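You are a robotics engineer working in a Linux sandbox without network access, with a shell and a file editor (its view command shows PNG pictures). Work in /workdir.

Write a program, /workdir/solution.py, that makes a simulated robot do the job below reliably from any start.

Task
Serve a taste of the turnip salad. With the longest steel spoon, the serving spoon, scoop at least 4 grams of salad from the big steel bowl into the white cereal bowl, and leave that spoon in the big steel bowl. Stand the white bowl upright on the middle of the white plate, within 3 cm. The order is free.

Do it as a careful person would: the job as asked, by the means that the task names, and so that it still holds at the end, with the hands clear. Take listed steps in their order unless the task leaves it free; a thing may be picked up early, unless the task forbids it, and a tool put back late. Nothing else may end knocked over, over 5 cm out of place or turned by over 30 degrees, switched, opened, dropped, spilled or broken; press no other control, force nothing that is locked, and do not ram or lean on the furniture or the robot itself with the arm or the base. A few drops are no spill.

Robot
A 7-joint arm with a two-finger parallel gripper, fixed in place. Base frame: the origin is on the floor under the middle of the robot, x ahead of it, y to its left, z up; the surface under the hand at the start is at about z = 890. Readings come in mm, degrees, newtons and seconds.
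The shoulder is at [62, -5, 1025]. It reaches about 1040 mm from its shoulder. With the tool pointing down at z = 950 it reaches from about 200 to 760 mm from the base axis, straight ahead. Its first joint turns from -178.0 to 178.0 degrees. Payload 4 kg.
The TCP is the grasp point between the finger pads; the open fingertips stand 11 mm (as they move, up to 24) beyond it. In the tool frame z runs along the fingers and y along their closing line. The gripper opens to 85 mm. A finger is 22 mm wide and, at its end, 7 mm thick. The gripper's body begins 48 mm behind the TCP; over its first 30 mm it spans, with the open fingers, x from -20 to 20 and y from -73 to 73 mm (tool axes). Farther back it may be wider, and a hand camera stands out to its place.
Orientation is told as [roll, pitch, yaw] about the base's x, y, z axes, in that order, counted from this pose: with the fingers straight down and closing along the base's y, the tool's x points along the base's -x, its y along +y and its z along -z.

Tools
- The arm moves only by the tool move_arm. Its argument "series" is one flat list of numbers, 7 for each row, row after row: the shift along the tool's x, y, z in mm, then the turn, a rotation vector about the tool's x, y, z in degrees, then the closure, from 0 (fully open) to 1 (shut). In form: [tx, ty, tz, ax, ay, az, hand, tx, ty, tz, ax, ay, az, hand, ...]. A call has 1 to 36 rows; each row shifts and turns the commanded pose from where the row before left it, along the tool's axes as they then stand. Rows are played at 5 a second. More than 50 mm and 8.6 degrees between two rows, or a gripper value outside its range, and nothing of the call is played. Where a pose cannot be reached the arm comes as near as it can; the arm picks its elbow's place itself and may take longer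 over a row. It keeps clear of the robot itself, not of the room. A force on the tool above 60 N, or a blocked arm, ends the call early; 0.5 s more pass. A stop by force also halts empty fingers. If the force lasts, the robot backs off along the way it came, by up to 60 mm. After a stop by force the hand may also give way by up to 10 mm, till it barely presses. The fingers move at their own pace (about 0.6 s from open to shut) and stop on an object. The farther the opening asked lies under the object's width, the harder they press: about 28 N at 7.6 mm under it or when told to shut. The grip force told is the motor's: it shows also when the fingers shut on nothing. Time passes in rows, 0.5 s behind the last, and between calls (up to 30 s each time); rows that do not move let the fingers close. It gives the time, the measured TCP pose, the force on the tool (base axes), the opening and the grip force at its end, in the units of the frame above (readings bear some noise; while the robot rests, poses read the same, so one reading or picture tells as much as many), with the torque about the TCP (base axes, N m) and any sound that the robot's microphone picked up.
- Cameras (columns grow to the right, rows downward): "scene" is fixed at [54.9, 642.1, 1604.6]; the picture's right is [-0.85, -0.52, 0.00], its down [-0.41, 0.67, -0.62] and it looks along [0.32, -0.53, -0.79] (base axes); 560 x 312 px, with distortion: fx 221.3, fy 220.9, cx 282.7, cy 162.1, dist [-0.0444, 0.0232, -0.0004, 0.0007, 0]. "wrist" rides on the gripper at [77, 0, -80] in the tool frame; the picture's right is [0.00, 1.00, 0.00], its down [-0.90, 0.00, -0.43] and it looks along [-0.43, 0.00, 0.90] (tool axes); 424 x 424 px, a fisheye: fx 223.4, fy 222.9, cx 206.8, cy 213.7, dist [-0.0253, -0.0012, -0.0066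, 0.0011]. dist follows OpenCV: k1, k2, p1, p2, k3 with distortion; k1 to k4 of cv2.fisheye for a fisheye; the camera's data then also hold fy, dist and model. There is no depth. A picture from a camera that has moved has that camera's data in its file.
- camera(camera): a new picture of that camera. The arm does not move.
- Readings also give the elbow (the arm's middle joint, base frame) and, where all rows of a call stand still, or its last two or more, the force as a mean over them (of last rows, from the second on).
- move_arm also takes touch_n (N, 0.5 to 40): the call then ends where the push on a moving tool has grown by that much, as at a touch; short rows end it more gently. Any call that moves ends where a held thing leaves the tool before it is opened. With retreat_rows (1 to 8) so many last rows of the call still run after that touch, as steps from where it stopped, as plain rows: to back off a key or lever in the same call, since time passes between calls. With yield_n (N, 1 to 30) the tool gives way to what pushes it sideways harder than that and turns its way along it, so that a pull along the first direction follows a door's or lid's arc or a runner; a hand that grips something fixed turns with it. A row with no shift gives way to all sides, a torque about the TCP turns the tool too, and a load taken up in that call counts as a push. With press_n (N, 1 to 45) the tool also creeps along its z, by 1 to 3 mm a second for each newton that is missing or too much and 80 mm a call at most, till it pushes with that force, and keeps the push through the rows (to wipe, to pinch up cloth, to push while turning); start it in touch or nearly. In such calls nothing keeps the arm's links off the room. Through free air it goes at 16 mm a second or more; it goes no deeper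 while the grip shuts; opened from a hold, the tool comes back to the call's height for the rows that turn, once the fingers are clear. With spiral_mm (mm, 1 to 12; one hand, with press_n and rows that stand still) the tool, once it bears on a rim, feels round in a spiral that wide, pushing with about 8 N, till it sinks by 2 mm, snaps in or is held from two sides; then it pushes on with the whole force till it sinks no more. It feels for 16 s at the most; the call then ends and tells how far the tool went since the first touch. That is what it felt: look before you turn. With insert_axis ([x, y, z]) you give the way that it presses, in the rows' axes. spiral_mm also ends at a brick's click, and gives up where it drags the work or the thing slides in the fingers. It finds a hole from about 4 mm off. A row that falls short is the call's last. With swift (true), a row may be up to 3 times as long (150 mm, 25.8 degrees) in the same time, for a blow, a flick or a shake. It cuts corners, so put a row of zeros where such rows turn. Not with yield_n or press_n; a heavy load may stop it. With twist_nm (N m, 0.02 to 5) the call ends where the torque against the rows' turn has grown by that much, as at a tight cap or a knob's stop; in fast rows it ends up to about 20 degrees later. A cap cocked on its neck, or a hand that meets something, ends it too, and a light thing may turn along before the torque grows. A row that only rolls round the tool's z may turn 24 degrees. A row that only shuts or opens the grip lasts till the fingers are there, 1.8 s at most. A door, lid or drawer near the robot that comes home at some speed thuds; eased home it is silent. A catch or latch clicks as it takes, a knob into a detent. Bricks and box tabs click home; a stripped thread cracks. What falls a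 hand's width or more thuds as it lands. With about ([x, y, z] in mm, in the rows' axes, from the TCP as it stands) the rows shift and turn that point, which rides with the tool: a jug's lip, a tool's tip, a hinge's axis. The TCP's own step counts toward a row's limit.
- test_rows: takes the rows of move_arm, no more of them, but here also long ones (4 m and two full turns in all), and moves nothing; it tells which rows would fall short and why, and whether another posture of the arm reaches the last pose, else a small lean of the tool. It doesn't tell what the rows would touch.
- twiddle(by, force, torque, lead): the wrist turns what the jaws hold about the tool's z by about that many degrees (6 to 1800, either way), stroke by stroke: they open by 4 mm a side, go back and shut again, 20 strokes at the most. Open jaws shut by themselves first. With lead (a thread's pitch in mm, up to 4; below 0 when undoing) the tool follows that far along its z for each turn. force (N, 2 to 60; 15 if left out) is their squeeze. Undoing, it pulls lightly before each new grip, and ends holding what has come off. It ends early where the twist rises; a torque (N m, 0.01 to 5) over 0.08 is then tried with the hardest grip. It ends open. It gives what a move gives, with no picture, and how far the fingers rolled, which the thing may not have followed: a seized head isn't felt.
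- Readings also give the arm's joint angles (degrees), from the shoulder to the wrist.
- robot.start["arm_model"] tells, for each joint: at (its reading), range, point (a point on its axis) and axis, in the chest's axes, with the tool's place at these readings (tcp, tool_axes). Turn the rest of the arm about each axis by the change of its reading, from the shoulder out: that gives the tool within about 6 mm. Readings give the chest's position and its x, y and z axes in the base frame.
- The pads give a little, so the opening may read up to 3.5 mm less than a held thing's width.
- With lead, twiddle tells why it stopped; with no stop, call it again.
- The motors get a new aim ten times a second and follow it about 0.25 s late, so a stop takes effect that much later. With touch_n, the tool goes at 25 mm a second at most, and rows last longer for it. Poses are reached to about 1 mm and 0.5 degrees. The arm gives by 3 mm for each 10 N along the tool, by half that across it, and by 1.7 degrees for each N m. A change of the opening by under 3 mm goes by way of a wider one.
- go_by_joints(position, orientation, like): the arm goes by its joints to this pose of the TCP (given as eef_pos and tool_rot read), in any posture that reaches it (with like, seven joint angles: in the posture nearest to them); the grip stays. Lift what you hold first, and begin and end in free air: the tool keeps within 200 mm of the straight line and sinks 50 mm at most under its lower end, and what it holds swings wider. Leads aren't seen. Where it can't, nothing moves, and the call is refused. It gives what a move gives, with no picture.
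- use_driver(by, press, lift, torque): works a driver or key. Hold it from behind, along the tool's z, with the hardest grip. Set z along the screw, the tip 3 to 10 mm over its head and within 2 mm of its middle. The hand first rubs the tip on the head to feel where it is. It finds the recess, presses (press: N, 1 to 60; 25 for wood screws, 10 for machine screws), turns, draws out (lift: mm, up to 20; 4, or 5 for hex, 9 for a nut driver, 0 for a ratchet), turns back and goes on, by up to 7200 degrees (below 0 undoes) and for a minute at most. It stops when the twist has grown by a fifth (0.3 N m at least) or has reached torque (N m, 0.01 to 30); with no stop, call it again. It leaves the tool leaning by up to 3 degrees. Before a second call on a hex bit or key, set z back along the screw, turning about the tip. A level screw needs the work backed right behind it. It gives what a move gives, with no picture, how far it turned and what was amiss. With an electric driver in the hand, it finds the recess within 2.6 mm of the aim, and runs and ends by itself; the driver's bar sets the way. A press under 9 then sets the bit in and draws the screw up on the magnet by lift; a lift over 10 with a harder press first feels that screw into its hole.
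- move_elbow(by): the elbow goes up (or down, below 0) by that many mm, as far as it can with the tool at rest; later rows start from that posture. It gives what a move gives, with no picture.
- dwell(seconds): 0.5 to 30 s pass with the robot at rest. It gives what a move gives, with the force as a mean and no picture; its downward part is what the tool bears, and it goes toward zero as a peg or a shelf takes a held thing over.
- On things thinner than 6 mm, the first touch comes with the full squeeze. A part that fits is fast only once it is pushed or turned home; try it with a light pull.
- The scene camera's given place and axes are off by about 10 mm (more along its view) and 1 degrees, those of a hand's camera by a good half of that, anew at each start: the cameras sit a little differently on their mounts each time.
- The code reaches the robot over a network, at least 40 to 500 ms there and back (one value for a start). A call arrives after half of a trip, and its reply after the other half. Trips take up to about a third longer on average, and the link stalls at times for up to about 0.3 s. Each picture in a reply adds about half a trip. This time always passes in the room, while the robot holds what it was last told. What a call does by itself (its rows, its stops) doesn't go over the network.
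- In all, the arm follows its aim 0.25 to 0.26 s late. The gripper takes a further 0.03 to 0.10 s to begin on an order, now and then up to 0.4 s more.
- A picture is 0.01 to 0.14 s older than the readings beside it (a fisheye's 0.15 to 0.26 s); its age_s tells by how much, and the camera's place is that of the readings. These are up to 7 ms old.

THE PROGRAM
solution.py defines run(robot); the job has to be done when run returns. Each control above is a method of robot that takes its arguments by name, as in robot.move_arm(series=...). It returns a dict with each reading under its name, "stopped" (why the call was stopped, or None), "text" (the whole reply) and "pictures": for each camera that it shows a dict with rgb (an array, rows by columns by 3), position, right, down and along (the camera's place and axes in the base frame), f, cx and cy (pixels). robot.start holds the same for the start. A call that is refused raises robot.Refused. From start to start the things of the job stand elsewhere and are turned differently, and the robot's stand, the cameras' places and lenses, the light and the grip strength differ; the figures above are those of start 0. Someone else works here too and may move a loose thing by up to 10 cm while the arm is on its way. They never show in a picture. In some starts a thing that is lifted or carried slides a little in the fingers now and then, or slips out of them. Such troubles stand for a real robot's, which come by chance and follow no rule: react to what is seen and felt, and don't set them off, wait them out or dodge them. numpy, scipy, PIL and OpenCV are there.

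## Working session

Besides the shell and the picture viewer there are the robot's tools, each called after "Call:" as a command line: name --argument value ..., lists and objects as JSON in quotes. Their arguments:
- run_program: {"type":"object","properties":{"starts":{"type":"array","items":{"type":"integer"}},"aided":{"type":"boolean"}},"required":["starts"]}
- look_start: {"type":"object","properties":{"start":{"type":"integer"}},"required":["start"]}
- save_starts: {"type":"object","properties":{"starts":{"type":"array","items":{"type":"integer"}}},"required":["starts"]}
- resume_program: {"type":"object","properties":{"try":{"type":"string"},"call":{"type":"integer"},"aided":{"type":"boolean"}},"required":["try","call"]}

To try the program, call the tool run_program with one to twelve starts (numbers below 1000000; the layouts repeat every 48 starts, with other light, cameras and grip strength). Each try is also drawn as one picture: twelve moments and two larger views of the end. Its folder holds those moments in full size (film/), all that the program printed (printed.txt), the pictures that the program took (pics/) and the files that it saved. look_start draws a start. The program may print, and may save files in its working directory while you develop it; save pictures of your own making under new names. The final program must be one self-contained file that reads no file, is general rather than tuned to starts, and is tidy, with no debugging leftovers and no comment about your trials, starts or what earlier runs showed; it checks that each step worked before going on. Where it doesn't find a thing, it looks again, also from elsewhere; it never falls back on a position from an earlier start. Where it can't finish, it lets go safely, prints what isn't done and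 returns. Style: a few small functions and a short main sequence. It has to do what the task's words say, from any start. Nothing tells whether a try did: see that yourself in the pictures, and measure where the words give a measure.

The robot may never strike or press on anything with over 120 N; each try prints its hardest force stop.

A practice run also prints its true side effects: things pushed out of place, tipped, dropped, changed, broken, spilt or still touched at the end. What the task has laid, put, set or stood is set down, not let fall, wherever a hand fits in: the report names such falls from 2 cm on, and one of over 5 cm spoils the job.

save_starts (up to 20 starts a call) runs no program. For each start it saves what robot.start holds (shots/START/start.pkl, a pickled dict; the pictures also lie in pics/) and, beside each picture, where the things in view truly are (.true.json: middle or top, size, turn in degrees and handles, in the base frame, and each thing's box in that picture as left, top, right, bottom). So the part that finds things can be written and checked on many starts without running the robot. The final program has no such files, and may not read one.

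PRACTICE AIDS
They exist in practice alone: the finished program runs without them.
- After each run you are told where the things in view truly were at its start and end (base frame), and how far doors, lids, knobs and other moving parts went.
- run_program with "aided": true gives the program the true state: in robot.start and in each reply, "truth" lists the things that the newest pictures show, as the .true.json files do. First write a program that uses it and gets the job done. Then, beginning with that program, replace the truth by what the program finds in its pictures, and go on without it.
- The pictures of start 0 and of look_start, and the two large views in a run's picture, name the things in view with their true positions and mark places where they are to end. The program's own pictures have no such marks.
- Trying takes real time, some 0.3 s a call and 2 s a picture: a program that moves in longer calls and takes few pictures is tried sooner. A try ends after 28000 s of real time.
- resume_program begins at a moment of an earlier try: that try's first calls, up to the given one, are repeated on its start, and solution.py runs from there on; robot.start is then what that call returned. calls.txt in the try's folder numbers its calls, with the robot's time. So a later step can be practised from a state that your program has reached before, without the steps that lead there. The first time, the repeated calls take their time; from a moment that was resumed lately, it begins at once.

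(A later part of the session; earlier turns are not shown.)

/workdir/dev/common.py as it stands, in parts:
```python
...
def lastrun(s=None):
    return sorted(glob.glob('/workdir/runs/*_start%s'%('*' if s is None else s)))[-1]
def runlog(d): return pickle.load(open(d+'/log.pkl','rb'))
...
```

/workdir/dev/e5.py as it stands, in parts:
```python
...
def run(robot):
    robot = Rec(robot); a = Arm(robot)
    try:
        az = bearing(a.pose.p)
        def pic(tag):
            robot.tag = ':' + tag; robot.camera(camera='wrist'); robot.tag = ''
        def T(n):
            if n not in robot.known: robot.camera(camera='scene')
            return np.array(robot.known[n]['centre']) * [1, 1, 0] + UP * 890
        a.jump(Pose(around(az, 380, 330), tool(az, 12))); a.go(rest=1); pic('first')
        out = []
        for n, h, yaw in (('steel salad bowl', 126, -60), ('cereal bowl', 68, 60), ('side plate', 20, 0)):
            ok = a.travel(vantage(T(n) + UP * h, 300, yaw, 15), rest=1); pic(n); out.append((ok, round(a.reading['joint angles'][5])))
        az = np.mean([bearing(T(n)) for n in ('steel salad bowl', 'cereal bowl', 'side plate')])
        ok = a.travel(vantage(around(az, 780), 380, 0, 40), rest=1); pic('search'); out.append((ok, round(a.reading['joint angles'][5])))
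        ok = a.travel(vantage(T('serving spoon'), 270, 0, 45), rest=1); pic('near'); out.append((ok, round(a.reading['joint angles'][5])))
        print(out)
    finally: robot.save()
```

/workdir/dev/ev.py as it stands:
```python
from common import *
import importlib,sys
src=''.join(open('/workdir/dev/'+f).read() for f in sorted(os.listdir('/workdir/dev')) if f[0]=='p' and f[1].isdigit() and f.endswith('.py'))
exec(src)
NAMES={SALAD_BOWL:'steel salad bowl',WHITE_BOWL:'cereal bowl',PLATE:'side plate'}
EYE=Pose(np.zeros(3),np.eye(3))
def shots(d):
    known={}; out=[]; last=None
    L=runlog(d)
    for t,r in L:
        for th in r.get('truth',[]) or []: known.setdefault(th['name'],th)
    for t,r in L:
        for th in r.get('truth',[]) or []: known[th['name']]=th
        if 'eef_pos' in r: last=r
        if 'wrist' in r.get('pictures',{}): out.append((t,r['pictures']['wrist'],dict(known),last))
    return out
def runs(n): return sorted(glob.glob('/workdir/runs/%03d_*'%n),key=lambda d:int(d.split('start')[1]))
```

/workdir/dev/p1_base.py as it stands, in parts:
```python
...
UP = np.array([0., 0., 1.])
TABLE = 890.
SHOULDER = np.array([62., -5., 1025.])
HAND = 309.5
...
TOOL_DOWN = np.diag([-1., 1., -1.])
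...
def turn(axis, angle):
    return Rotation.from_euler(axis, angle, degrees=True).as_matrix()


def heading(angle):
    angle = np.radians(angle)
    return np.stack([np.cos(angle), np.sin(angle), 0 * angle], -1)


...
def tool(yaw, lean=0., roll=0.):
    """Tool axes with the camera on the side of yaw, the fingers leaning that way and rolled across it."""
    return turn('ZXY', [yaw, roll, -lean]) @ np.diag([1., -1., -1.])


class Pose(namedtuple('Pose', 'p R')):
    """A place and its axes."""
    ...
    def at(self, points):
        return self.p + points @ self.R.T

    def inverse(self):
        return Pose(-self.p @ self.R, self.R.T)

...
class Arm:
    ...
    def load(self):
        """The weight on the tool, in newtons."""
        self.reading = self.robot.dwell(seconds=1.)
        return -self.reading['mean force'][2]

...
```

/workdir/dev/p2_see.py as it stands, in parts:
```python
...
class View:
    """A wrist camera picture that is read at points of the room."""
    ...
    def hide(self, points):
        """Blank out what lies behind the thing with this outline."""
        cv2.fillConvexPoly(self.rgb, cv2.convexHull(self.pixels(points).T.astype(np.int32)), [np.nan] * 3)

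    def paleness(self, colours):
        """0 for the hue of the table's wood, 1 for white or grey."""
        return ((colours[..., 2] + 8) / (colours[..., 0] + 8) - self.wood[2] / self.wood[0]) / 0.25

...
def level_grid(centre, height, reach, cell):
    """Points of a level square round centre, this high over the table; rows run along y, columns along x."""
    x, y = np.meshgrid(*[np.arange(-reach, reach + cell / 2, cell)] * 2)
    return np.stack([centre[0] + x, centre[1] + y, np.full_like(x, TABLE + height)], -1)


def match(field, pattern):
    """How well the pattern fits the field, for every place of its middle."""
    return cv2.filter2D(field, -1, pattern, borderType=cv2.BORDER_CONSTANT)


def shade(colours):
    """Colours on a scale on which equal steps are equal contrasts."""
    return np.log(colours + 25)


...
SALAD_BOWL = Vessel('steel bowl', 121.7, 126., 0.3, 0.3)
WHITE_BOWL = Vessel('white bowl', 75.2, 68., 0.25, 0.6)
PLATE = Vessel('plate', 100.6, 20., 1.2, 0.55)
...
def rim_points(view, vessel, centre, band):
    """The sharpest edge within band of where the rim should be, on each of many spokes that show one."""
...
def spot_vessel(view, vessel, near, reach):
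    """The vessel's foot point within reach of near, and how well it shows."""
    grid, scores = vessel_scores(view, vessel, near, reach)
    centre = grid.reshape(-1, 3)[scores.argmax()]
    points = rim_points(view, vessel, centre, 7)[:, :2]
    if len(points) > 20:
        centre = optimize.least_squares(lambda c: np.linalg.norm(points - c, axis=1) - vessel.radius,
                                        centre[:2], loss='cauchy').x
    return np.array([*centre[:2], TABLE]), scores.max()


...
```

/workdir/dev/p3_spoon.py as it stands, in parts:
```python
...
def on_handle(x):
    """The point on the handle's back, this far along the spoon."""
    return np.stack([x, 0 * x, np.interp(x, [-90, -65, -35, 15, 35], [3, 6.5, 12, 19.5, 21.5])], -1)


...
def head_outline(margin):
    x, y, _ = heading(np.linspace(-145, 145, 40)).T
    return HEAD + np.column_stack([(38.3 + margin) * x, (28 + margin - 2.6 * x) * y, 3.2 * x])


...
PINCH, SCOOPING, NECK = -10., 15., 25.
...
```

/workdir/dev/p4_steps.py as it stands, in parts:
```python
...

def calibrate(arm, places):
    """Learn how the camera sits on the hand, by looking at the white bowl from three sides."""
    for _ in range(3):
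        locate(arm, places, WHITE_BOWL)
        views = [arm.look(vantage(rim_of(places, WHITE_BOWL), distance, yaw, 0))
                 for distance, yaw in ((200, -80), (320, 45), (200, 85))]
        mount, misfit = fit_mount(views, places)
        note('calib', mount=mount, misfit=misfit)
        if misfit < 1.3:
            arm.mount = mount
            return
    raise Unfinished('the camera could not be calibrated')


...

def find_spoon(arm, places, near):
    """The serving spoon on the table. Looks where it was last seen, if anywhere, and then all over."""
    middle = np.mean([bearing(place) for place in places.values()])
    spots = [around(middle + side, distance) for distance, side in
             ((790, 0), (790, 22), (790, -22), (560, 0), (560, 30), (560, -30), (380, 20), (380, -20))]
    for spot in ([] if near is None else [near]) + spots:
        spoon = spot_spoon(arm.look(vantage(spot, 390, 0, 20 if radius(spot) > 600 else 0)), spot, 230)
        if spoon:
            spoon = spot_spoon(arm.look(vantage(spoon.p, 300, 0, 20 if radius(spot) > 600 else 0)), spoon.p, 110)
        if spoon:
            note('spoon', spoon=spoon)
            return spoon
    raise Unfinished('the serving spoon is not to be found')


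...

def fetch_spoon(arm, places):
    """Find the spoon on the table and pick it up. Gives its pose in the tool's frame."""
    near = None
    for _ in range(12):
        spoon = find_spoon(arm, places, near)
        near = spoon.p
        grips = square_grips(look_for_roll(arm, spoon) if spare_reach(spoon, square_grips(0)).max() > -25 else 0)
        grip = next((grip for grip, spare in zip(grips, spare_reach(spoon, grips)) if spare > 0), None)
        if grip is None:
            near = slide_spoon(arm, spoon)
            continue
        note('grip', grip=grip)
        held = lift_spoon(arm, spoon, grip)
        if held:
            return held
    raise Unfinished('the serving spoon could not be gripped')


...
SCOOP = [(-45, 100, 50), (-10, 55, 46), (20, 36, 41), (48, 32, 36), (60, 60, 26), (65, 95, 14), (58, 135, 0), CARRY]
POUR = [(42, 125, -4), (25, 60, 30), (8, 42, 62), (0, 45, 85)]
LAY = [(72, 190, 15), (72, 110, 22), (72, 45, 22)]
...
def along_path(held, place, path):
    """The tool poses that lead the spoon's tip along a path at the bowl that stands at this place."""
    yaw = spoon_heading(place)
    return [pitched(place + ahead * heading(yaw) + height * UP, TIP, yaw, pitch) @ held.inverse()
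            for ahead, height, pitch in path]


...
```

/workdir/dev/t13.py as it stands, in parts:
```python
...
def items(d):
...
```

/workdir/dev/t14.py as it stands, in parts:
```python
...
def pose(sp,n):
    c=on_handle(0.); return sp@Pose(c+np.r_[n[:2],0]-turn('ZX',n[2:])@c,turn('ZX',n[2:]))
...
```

View /workdir/dev/out/a.png

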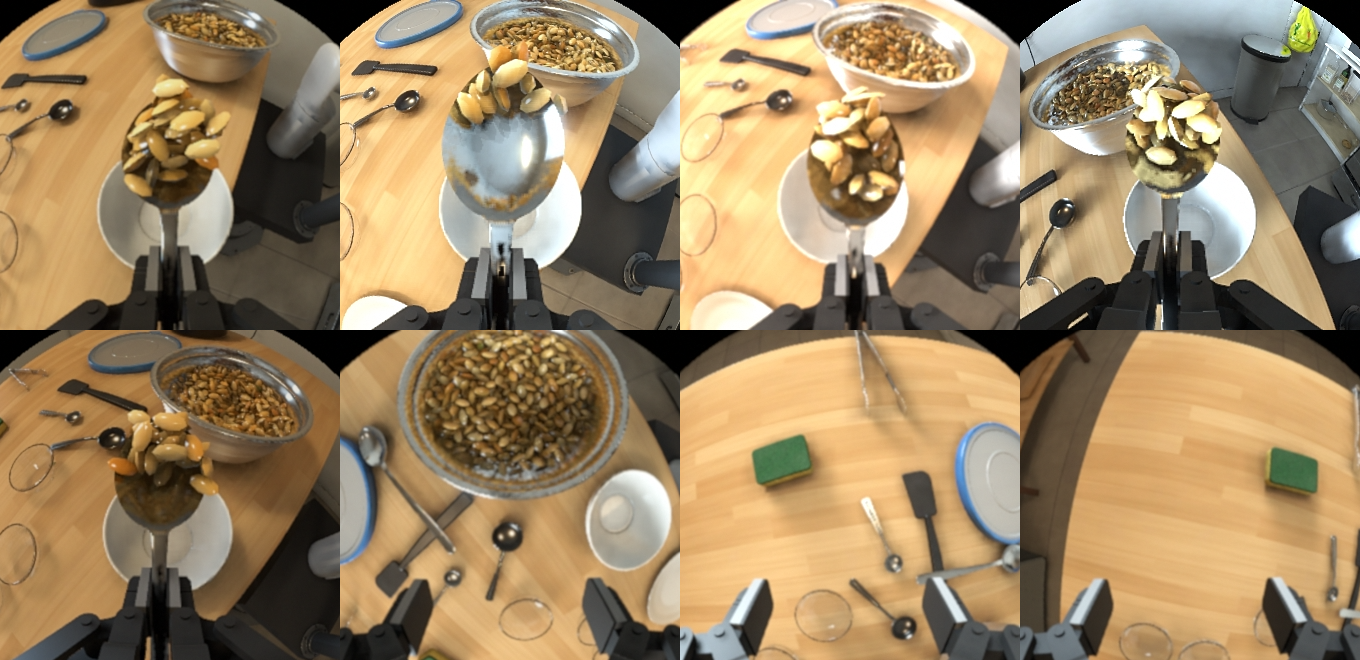

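```bash
cd /workdir/dev; cat > ds.py <<'E'
from ev import *
import ev
def dataset(nums=(13,16)):
    for n in nums:
        for d in runs(n):
            L=runlog(d); mount=EYE; known={}; first={}; last=None; cnt={}
            for t,r in L:
                if not t.startswith('note'):
                    for th in r.get('truth',[]) or []: first.setdefault(th['name'],th)
            known=dict(first)
            for t,r in L:
                if t=='note:calib': mount=Pose(*r['mount'])
                if t.startswith('note'): continue
                for th in r.get('truth',[]) or []: known[th['name']]=th
                if 'eef_pos' in r: last=r
                if 'wrist' in r.get('pictures',{}):
                    k=[w for w in t.split('/') if w not in('look','serve')]; k=k[-1] if k else ''
                    cnt[k]=cnt.get(k,0)+1
                    yield dict(s=d.split('start')[1],kind=k,pic=r['pictures']['wrist'],mount=mount,known=dict(known),last=last,n=cnt[k])
def centre(x,ves): 
    th=x['known'].get({'steel bowl':'steel salad bowl','white bowl':'cereal bowl','plate':'side plate'}[ves.name])
    return None if th is None else np.array([*th['centre'][:2],TABLE])
def toolpose(r): return Pose(np.array(r['eef_pos']),turn('xyz',r['tool_rot'])@TOOL_DOWN)
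E
cat > t31.py <<'E'
from ds import *
import collections
def vs(view, vessel, centre, reach, blur=0.6, floor=0.05):
    cell = 3.
    grid = level_grid(centre, vessel.height, reach + vessel.radius, cell)
    colours = view.colours(grid)
    down, across = np.gradient(ndimage.gaussian_filter(shade(colours), (blur, blur, 0), truncate=2), axis=(0, 1))
    edges = ((across + 1j * down) ** 2).sum(-1); seen=np.isfinite(edges).astype(float); edges=np.nan_to_num(edges)
    edges /= np.abs(edges) + floor ** 2
    span = np.arange(-vessel.radius // cell - 3, vessel.radius // cell + 5) * cell
    spokes = span + 1j * span[:, None]
    ring = np.exp(-((np.abs(spokes) - vessel.radius) / 3.5) ** 2 + 2j * np.angle(spokes))
    ring /= np.abs(ring).sum()
    rim = (match(edges.real, ring.real) + match(edges.imag, ring.imag))/np.maximum(match(seen,np.abs(ring)),0.45)
    if vessel is SALAD_BOWL:
        filling = (ndimage.uniform_filter(np.abs(edges), 5) > 0.6) & (view.paleness(colours) < 0.6)
    else:
        filling = (view.paleness(colours) > 0.5) & (colours[..., 2] > 0.85 * view.wood[2])
    disc = np.abs(spokes) < 0.85 * vessel.radius; disc=disc/disc.sum()
    return grid, rim, match(filling*seen, disc)/np.maximum(match(seen,disc),0.3)
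R=collections.defaultdict(list)
for x in dataset():
    if x['kind'] not in('survey','locate','pour','lift_bowl','carry_to_plate') or x['n']>(4 if x['kind']=='pour' else 9): continue
    v=View(x['pic'],x['mount'],x['last']['opening'])
    if x['kind']=='pour': v.hide((toolpose(x['last'])@Pose(on_handle(SCOOPING),tool(0,33)).inverse()).at(head_outline(6)))
    for ves in NAMES:
        T=centre(x,ves)
        if T is None: continue
        off=np.linalg.norm((T-v.pose.p)[:2])
        if x['kind']=='survey': g,rim,fill=vs(v,ves,v.pose.p,420)
        elif x['kind']=='locate': g,rim,fill=vs(v,ves,v.pose.p,200)
        elif (ves is PLATE)==(x['kind']=='carry_to_plate') and ves is not SALAD_BOWL: g,rim,fill=vs(v,ves,T,120)
        else: continue
        sc=rim*np.minimum(1,1.6*fill); dist=np.linalg.norm((g-T)[...,:2],axis=-1)
        tr=np.where(dist<22,sc,0); i=np.unravel_index(tr.argmax(),tr.shape); fa=np.where(dist>40,sc,0); j=np.unravel_index(fa.argmax(),fa.shape)
        who=min(x['known'].values(),key=lambda th:np.linalg.norm(g[j][:2]-th.get('centre',[1e4,0])[:2]))['name'][:10]
        R[x['kind'],ves.name].append((x['s'],off,tr[i],rim[i],fill[i],fa[j],who))
for k,v in sorted(R.items()):
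    near=[r for r in v if r[1]<({'survey':230,'locate':130}.get(k[0],300))]
    print(k,len(near),'TRUE',' '.join('%s:%.2f(%.2f,%.2f)'%(r[0],*r[2:5]) for r in sorted(near,key=lambda r:r[2])[:3]),'med %.2f'%np.median([r[2] for r in near]),'FALSE',' '.join('%.2f %s'%r[5:] for r in sorted(v,key=lambda r:-r[5])[:3]))
E
time python t31.py
```

```text
('carry_to_plate', 'plate') 10 TRUE 118:0.35(0.40,0.55) 104:0.46(0.46,0.66) 138:0.46(0.46,0.99) med 0.52 FALSE 0.45 cereal bow 0.42 cereal bow 0.40 cereal bow
('lift_bowl', 'white bowl') 20 TRUE 141:0.61(0.61,0.99) 122:0.67(0.67,1.00) 104:0.68(0.68,0.82) med 0.77 FALSE 0.49 steel sala 0.45 cereal bow 0.37 side plate
('locate', 'plate') 30 TRUE 118:0.79(0.81,0.61) 118:0.80(0.80,0.62) 118:0.81(0.81,0.63) med 0.85 FALSE 0.82 cereal bow 0.76 cereal bow 0.75 cereal bow
('locate', 'steel bowl') 16 TRUE 141:0.68(0.68,0.94) 104:0.72(0.72,0.95) 108:0.72(0.72,0.95) med 0.76 FALSE 0.50 steel sala 0.49 serving sp 0.48 steel sala
('locate', 'white bowl') 81 TRUE 118:0.58(0.60,0.61) 118:0.59(0.60,0.61) 118:0.63(0.66,0.60) med 0.83 FALSE 0.70 salad bowl 0.70 salad bowl 0.70 salad bowl
('pour', 'white bowl') 46 TRUE 122:0.11(0.18,0.39) 122:0.11(0.18,0.39) 141:0.18(0.36,0.31) med 0.41 FALSE 0.41 side plate 0.39 cereal bow 0.39 cereal bow
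('survey', 'plate') 28 TRUE 122:0.65(0.65,1.00) 122:0.65(0.65,1.00) 118:0.66(0.66,0.72) med 0.82 FALSE 0.80 salad bowl 0.79 salad bowl 0.79 black spat
('survey', 'steel bowl') 38 TRUE 118:0.43(0.43,0.76) 136:0.44(0.44,0.96) 136:0.45(0.45,0.93) med 0.73 FALSE 0.56 steel sala 0.55 steel sala 0.53 steel sala
('survey', 'white bowl') 56 TRUE 11:0.56(0.80,0.44) 136:0.57(0.57,1.00) 136:0.57(0.57,1.00) med 0.83 FALSE 0.89 side plate 0.85 side plate 0.76 side plate
real	0m45.087s
user	0m44.679s
sys	0m0.548s
```

```bash
cd /workdir/dev; python - <<'E'
s=open('p2_see.py').read()
s=s.replace("    centre = grid.reshape(-1, 3)[scores.argmax()]\n    points","    scores[np.linalg.norm((grid - near)[..., :2], axis=-1) > reach] = 0\n    centre = grid.reshape(-1, 3)[scores.argmax()]\n    points")
open('p2_see.py','w').write(s)
E
cat > t32.py <<'E'
from ds import *
import collections
R=collections.defaultdict(list); sizes=collections.defaultdict(set)
for x in dataset():
    for n in NAMES.values():
        if n in x['known'] and x['known'][n].get('tilt',0)==0: sizes[n].add(tuple(int(round(a)) for a in x['known'][n]['size']))
    if x['kind'] not in('locate','pour') or x['n']>(4 if x['kind']=='pour' else 19): continue
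    v=View(x['pic'],x['mount'],x['last']['opening'])
    if x['kind']=='pour':
        T=centre(x,WHITE_BOWL); low=v.pose.p[2]<1150; p,s=spot_vessel(v,WHITE_BOWL,T,120); R['pour nohide',low].append((round(s,2),x['s'],round(np.linalg.norm(p-T))))
        p,s=spot_vessel(v,WHITE_BOWL,T+[60,60,0],40); R['pour false',low].append((round(s,2),x['s'],0)); continue
    for real in NAMES:
        T=centre(x,real)
        if T is None or np.linalg.norm((T-v.pose.p)[:2])>130: continue
        on=real is not SALAD_BOWL and np.linalg.norm(centre(x,PLATE)-centre(x,WHITE_BOWL))<50
        for ves in NAMES:
            if (ves is SALAD_BOWL)!=(real is SALAD_BOWL): continue
            p,s=spot_vessel(v,ves,T,120); R[real.name+(' (stacked)' if on else ''),'as '+ves.name].append((round(s,2),x['s'],round(np.linalg.norm(p-T))))
print(dict(sizes))
for k,v in sorted(R.items(),key=str):
    v=[(float(a),b,c) for a,b,c in sorted(v)]; print(k,len(v),v[:3],'..',v[-2:],'maxerr',max(r[2] for r in v))
x=next(x for x in dataset((16,)) if x['s']=='136'); v=View(x['pic'],EYE,85); T=centre(x,WHITE_BOWL)
p,s=spot_vessel(v,WHITE_BOWL,T,40); print(s,np.median(np.linalg.norm((rim_points(v,WHITE_BOWL,p,7)-p)[:,:2],axis=1)),v.wood)
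print(np.round([v.colours(p+68*UP+np.array([r*heading(a)]))[0] for a in (0.,120.,240.) for r in (68,82)]).astype(int).tolist())
E
python t32.py
```

```text
{'steel salad bowl': {(244, 242, 126)}, 'cereal bowl': {(150, 148, 68)}, 'side plate': {(200, 197, 20)}}
('plate (stacked)', 'as plate') 24 [(0.78, '118', 1), (0.78, '118', 1), (0.78, '118', 1)] .. [(0.85, '137', 1), (0.86, '108', 1)] maxerr 1
('plate (stacked)', 'as white bowl') 24 [(0.57, '122', 8), (0.58, '118', 13), (0.59, '118', 12)] .. [(0.78, '104', 5), (0.78, '138', 7)] maxerr 13
('plate', 'as plate') 16 [(0.82, '118', 1), (0.84, '141', 1), (0.84, '25', 1)] .. [(0.87, '137', 0), (0.88, '108', 0)] maxerr 1
('plate', 'as white bowl') 16 [(0.42, '1', 12), (0.42, '37', 16), (0.43, '122', 12)] .. [(0.5, '139', 12), (0.51, '25', 18)] maxerr 18
('pour false', np.False_) 34 [(0.01, '116', 0), (0.01, '122', 0), (0.01, '122', 0)] .. [(0.12, '57', 0), (0.13, '57', 0)] maxerr 0
('pour false', np.True_) 12 [(0.02, '116', 0), (0.03, '139', 0), (0.04, '116', 0)] .. [(0.1, '57', 0), (0.11, '57', 0)] maxerr 0
('pour nohide', np.False_) 34 [(0.07, '122', 90), (0.07, '122', 96), (0.1, '141', 27)] .. [(0.45, '57', 1), (0.49, '2', 1)] maxerr 96
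('pour nohide', np.True_) 12 [(0.27, '116', 1), (0.28, '108', 0), (0.29, '116', 0)] .. [(0.46, '57', 1), (0.55, '25', 1)] maxerr 1
('steel bowl', 'as steel bowl') 16 [(0.68, '141', 1), (0.72, '104', 0), (0.72, '2', 1)] .. [(0.82, '122', 0), (0.85, '1', 0)] maxerr 2
('white bowl (stacked)', 'as plate') 24 [(0.77, '118', 4), (0.78, '118', 4), (0.78, '122', 4)] .. [(0.86, '104', 2), (0.86, '108', 0)] maxerr 6
('white bowl (stacked)', 'as white bowl') 24 [(0.57, '122', 3), (0.58, '118', 16), (0.59, '118', 15)] .. [(0.77, '138', 2), (0.77, '139', 2)] maxerr 16
('white bowl', 'as plate') 69 [(0.29, '102', 13), (0.29, '116', 14), (0.29, '122', 15)] .. [(0.41, '108', 20), (0.42, '138', 14)] maxerr 28
('white bowl', 'as white bowl') 69 [(0.7, '141', 15), (0.72, '108', 2), (0.73, '118', 9)] .. [(0.89, '104', 0), (0.89, '138', 0)] maxerr 15
0.6257022619247437 71.79999999999998 [172.57196  128.78575   90.041916]
[[186, 166, 144], [255, 197, 129], [255, 253, 246], [184, 136, 87], [215, 164, 115], [241, 176, 109]]
```

```bash
cd /workdir/dev; cat > t33.py <<'E'
from ds import *
lid=[];pl=[];names=set()
for x in dataset():
    names|=set(x['known'])
    if x['last']['opening']<80: continue
    v=None
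    for n,out in [(n,lid) for n in x['known'] if 'lid' in n]+[('side plate',pl)]:
        if n not in x['known']: continue
        T=np.array([*x['known'][n]['centre'][:2],TABLE]); off=np.linalg.norm((T-x['pic']['position'])[:2])
        if off>330: continue
        v=v or View(x['pic'],x['mount'],85)
        p,s=spot_vessel(v,PLATE,T,40)
        if s>0.3:
            c=v.colours(level_grid(p,20,55,5)); out.append((round(float(s),2),round(float(np.nanmedian(c[...,2])/v.wood[2]),2),x['s'],round(off)))
print([n for n in names if 'lid' in n]); print('lid',len(lid),sorted(lid)[-5:],sorted(l[1] for l in lid)[-3:]); print('plate',len(pl),sorted(pl,key=lambda l:l[1])[:5])
d,_=load(0); print(d['arm_model'])
E
python t33.py
```

```text
['salad bowl lid']
lid 15 [(0.41, 1.66, '139', 318), (0.41, 1.73, '138', 300), (0.42, 1.72, '141', 300), (0.44, 1.61, '2', 300), (0.44, 1.67, '25', 304)] [1.89, 1.94, 2.08]
plate 190 [(0.79, 0.8, '118', 3), (0.81, 0.82, '118', 2), (0.8, 0.83, '118', 5), (0.78, 0.84, '118', 14), (0.48, 0.91, '118', 198)]
{'at': [25.82, 14.94, -10.84, 59.74, 2.86, 105.54, 144.51], 'range': [[-175.0, 175.0], [-126.0, 126.0], [-175.0, 175.0], [2.0, 145.0], [-175.0, 175.0], [-117.0, 117.0], [-175.0, 175.0]], 'point': [[60.0, 0.0, -128.4], [62.3, -4.8, 0.0], [113.9, 13.0, 203.3], [159.0, 41.8, 406.8], [318.6, 163.6, 463.1], [401.6, 223.1, 491.5], [401.5, 223.3, 324.0]], 'axis': [[0.0, 0.0, 1.0], [-0.4355, 0.9002, 0.0], [-0.2321, -0.1123, -0.9662], [-0.5913, 0.805, 0.0485], [-0.784, -0.5598, -0.2682], [-0.5812, 0.8138, 0.0005], [0.0, -0.0006, 1.0]], 'slides': [False, False, False, False, False, False, False], 'tcp': [401.5, 223.4, 182.0], 'tool_axes': [[-1.0, -0.0008, 0.0], [-0.0008, 1.0, 0.0006], [0.0, 0.0006, -1.0]]}
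```

```bash
cd /workdir/dev; cat > t34.py <<'E'
from ev import *
import sys
for s in sys.argv[1:]:
    print('==',s); prev=None; out=''
    for t,r in runlog(lastrun(s)):
        if t.startswith('note') or 'joint angles' not in r: continue
        k=[w for w in t.split('/') if w not in('look','serve','go','travel','grip','shift','fetch_spoon')]; k=k[-1][:9] if k else ''
        if r['time_s']>235: break
        if k!=prev and prev and prev not in('survey','calibrate','find_spoo'): out+=' %s%s'%(prev,np.round(last).astype(int).tolist())
        prev=k; last=r['joint angles']
    print(out.replace(', ',' '))
E
python t34.py 137 141
```

```text
== 137
 start[115 -14 81 77 14 105 150] jump[18 -4 3 81 0 93 1] locate[46 5 -29 80 2 96 -73] locate[-1 -11 -14 83 -3 108 -70] look_for_[-8 59 -64 61 23 62 53] pinch_spo[22 71 -58 31 24 62 48] still_the[22 71 -58 31 24 62 48] pinch_spo[21 73 -60 33 27 59 48] still_the[21 73 -60 33 27 59 48] pinch_spo[21 73 -60 33 27 59 48] lift_spoo[24 59 -59 22 23 78 44] lay_in_bo[-88 55 -86 121 -6 61 98] let_go[-94 52 -92 112 -9 74 95] spoon_in_[-109 5 -149 94 6 92 -111] take_from[-113 3 -129 118 9 65 -106] scoop[-104 -11 -143 102 23 92 -129] pour[-72 -57 -92 56 -23 118 -100] lay_in_bo[-86 -30 -70 118 -22 72 -62] let_go[-82 -30 -60 106 -20 87 -62] locate[-54 -38 -65 79 -38 114 -21] spoon_in_[-75 -40 -54 93 -29 107 -55] locate[-56 -39 -64 78 -39 115 -20] lift_bowl[-48 -46 -90 96 -28 78 22] carry_to_[-62 -39 -102 94 -47 62 117]
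== 141
 start[61 5 0 72 0 103 119] jump[58 -4 -2 81 0 93 1] locate[52 0 -9 84 0 96 -72] locate[35 -5 14 78 1 107 -75] look_for_[72 51 25 53 14 65 -72] slide_spo[36 30 2 46 -1 86 1] pinch_spo[59 67 32 36 16 54 -68] still_the[59 67 32 36 16 54 -68] pinch_spo[60 68 33 38 17 51 -70] still_the[60 68 33 38 17 51 -70] pinch_spo[60 68 33 38 17 51 -70] slide_spo[64 57 34 67 21 28 -68] let_go[66 50 33 68 22 34 -65] look_for_[74 37 23 80 21 47 -69] pinch_spo[42 60 10 35 6 58 -43] still_the[42 60 10 35 6 58 -43] pinch_spo[42 60 11 39 6 54 -44] still_the[42 60 11 39 6 54 -44] pinch_spo[42 60 11 39 6 54 -44] lift_spoo[42 50 10 25 6 78 -39] lay_in_bo[-36 14 -17 112 -35 78 130] let_go[-39 11 -15 102 -34 92 125] spoon_in_[-16 7 -60 86 11 92 -116] take_from[-26 10 -52 109 17 68 -117] scoop[8 20 -49 94 35 101 -145] pour[68 30 -26 77 34 110 -148] lay_in_bo[34 16 -10 102 32 90 -137] let_go[36 14 -11 91 32 103 -132] locate[41 0 -21 84 0 96 -71] spoon_in_[28 3 -9 87 5 92 -109]
```

```bash
cd /workdir/dev; cat > kin.py <<'E'
from ev import *
import ev
L1,L2=420.7,314.3
def joints(pose):
    z=pose.R[:,2]; w=pose.p-HAND*z-SHOULDER; d=np.linalg.norm(w); u=w/d
    up=UP-u*u[2]; up/=np.linalg.norm(up); a=(L1**2-L2**2+d*d)/(2*d); e=a*u+np.sqrt(max(L1**2-a*a,0))*up
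    f=(w-e)/np.linalg.norm(w-e); j6=np.degrees(np.arccos(f@z)); j4=np.degrees(np.arccos(np.clip(f@e/L1,-1,1)))
    n=f-z*(f@z); j7=np.degrees(np.arctan2(n@pose.R[:,1],n@pose.R[:,0]))
    return np.array([np.degrees(np.arctan2(w[1],w[0])),j4,j6,j7,d])
def layouts():
    for s in range(48):
        d,t=load(s); names={x['name']:x for c in t.values() for x in c}
        yield s,{v:np.array([*names[n]['centre'][:2],TABLE]) for v,n in NAMES.items()}
if __name__=='__main__':
  LAYS=list(layouts())
  for beta in (83,90,95):
    for lean in (30,25):
      for carry in ((42,205,-8),(42,180,-5)):
        ev.MOST_LEFT=beta-5; held=Pose(on_handle(SCOOPING),tool(0,lean)).inverse(); o='%d %d %s'%(beta,lean,carry[1])
        for name,ves,path in (('Wc',WHITE_BOWL,[carry]),('Wp',WHITE_BOWL,POUR),('S',SALAD_BOWL,SCOOP[:-1]+[carry]+LAY)):
            J=np.array([joints(p) for s,P in LAYS for p in along_path(held,P[ves],path)])
            o+=' | %s J1<%.0f J4<%.0f J6<%.0f J7 %.0f..%.0f'%(name,J[:,0].max(),J[:,1].max(),J[:,2].max(),J[:,3].min(),J[:,3].max())
        print(o)
E
python kin.py
```

```text
83 30 205 | Wc J1<83 J4<99 J6<117 J7 -148..-125 | Wp J1<82 J4<127 J6<102 J7 -151..-36 | S J1<55 J4<123 J6<103 J7 -141..-85
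83 30 180 | Wc J1<82 J4<101 J6<111 J7 -148..-125 | Wp J1<82 J4<127 J6<102 J7 -151..-36 | S J1<54 J4<123 J6<100 J7 -141..-85
83 25 205 | Wc J1<82 J4<99 J6<112 J7 -147..-123 | Wp J1<81 J4<129 J6<98 J7 -149..-33 | S J1<53 J4<124 J6<101 J7 -138..-77
83 25 180 | Wc J1<81 J4<102 J6<107 J7 -147..-123 | Wp J1<81 J4<129 J6<98 J7 -149..-33 | S J1<51 J4<124 J6<98 J7 -138..-77
90 30 205 | Wc J1<90 J4<99 J6<106 J7 -141..-125 | Wp J1<88 J4<117 J6<94 J7 -144..-36 | S J1<55 J4<123 J6<103 J7 -141..-85
90 30 180 | Wc J1<89 J4<102 J6<102 J7 -141..-125 | Wp J1<88 J4<117 J6<94 J7 -144..-36 | S J1<54 J4<123 J6<100 J7 -141..-85
90 25 205 | Wc J1<88 J4<100 J6<103 J7 -139..-123 | Wp J1<87 J4<118 J6<96 J7 -142..-33 | S J1<53 J4<124 J6<101 J7 -138..-77
90 25 180 | Wc J1<87 J4<102 J6<98 J7 -139..-123 | Wp J1<87 J4<118 J6<96 J7 -142..-33 | S J1<51 J4<124 J6<98 J7 -138..-77
95 30 205 | Wc J1<95 J4<99 J6<99 J7 -138..-125 | Wp J1<93 J4<115 J6<94 J7 -141..-36 | S J1<55 J4<123 J6<103 J7 -141..-85
95 30 180 | Wc J1<93 J4<102 J6<94 J7 -138..-125 | Wp J1<93 J4<115 J6<94 J7 -141..-36 | S J1<54 J4<123 J6<100 J7 -141..-85
95 25 205 | Wc J1<92 J4<100 J6<96 J7 -135..-123 | Wp J1<91 J4<116 J6<96 J7 -138..-33 | S J1<53 J4<124 J6<101 J7 -138..-77
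95 25 180 | Wc J1<91 J4<102 J6<92 J7 -134..-123 | Wp J1<91 J4<116 J6<96 J7 -138..-33 | S J1<51 J4<124 J6<98 J7 -138..-77
```

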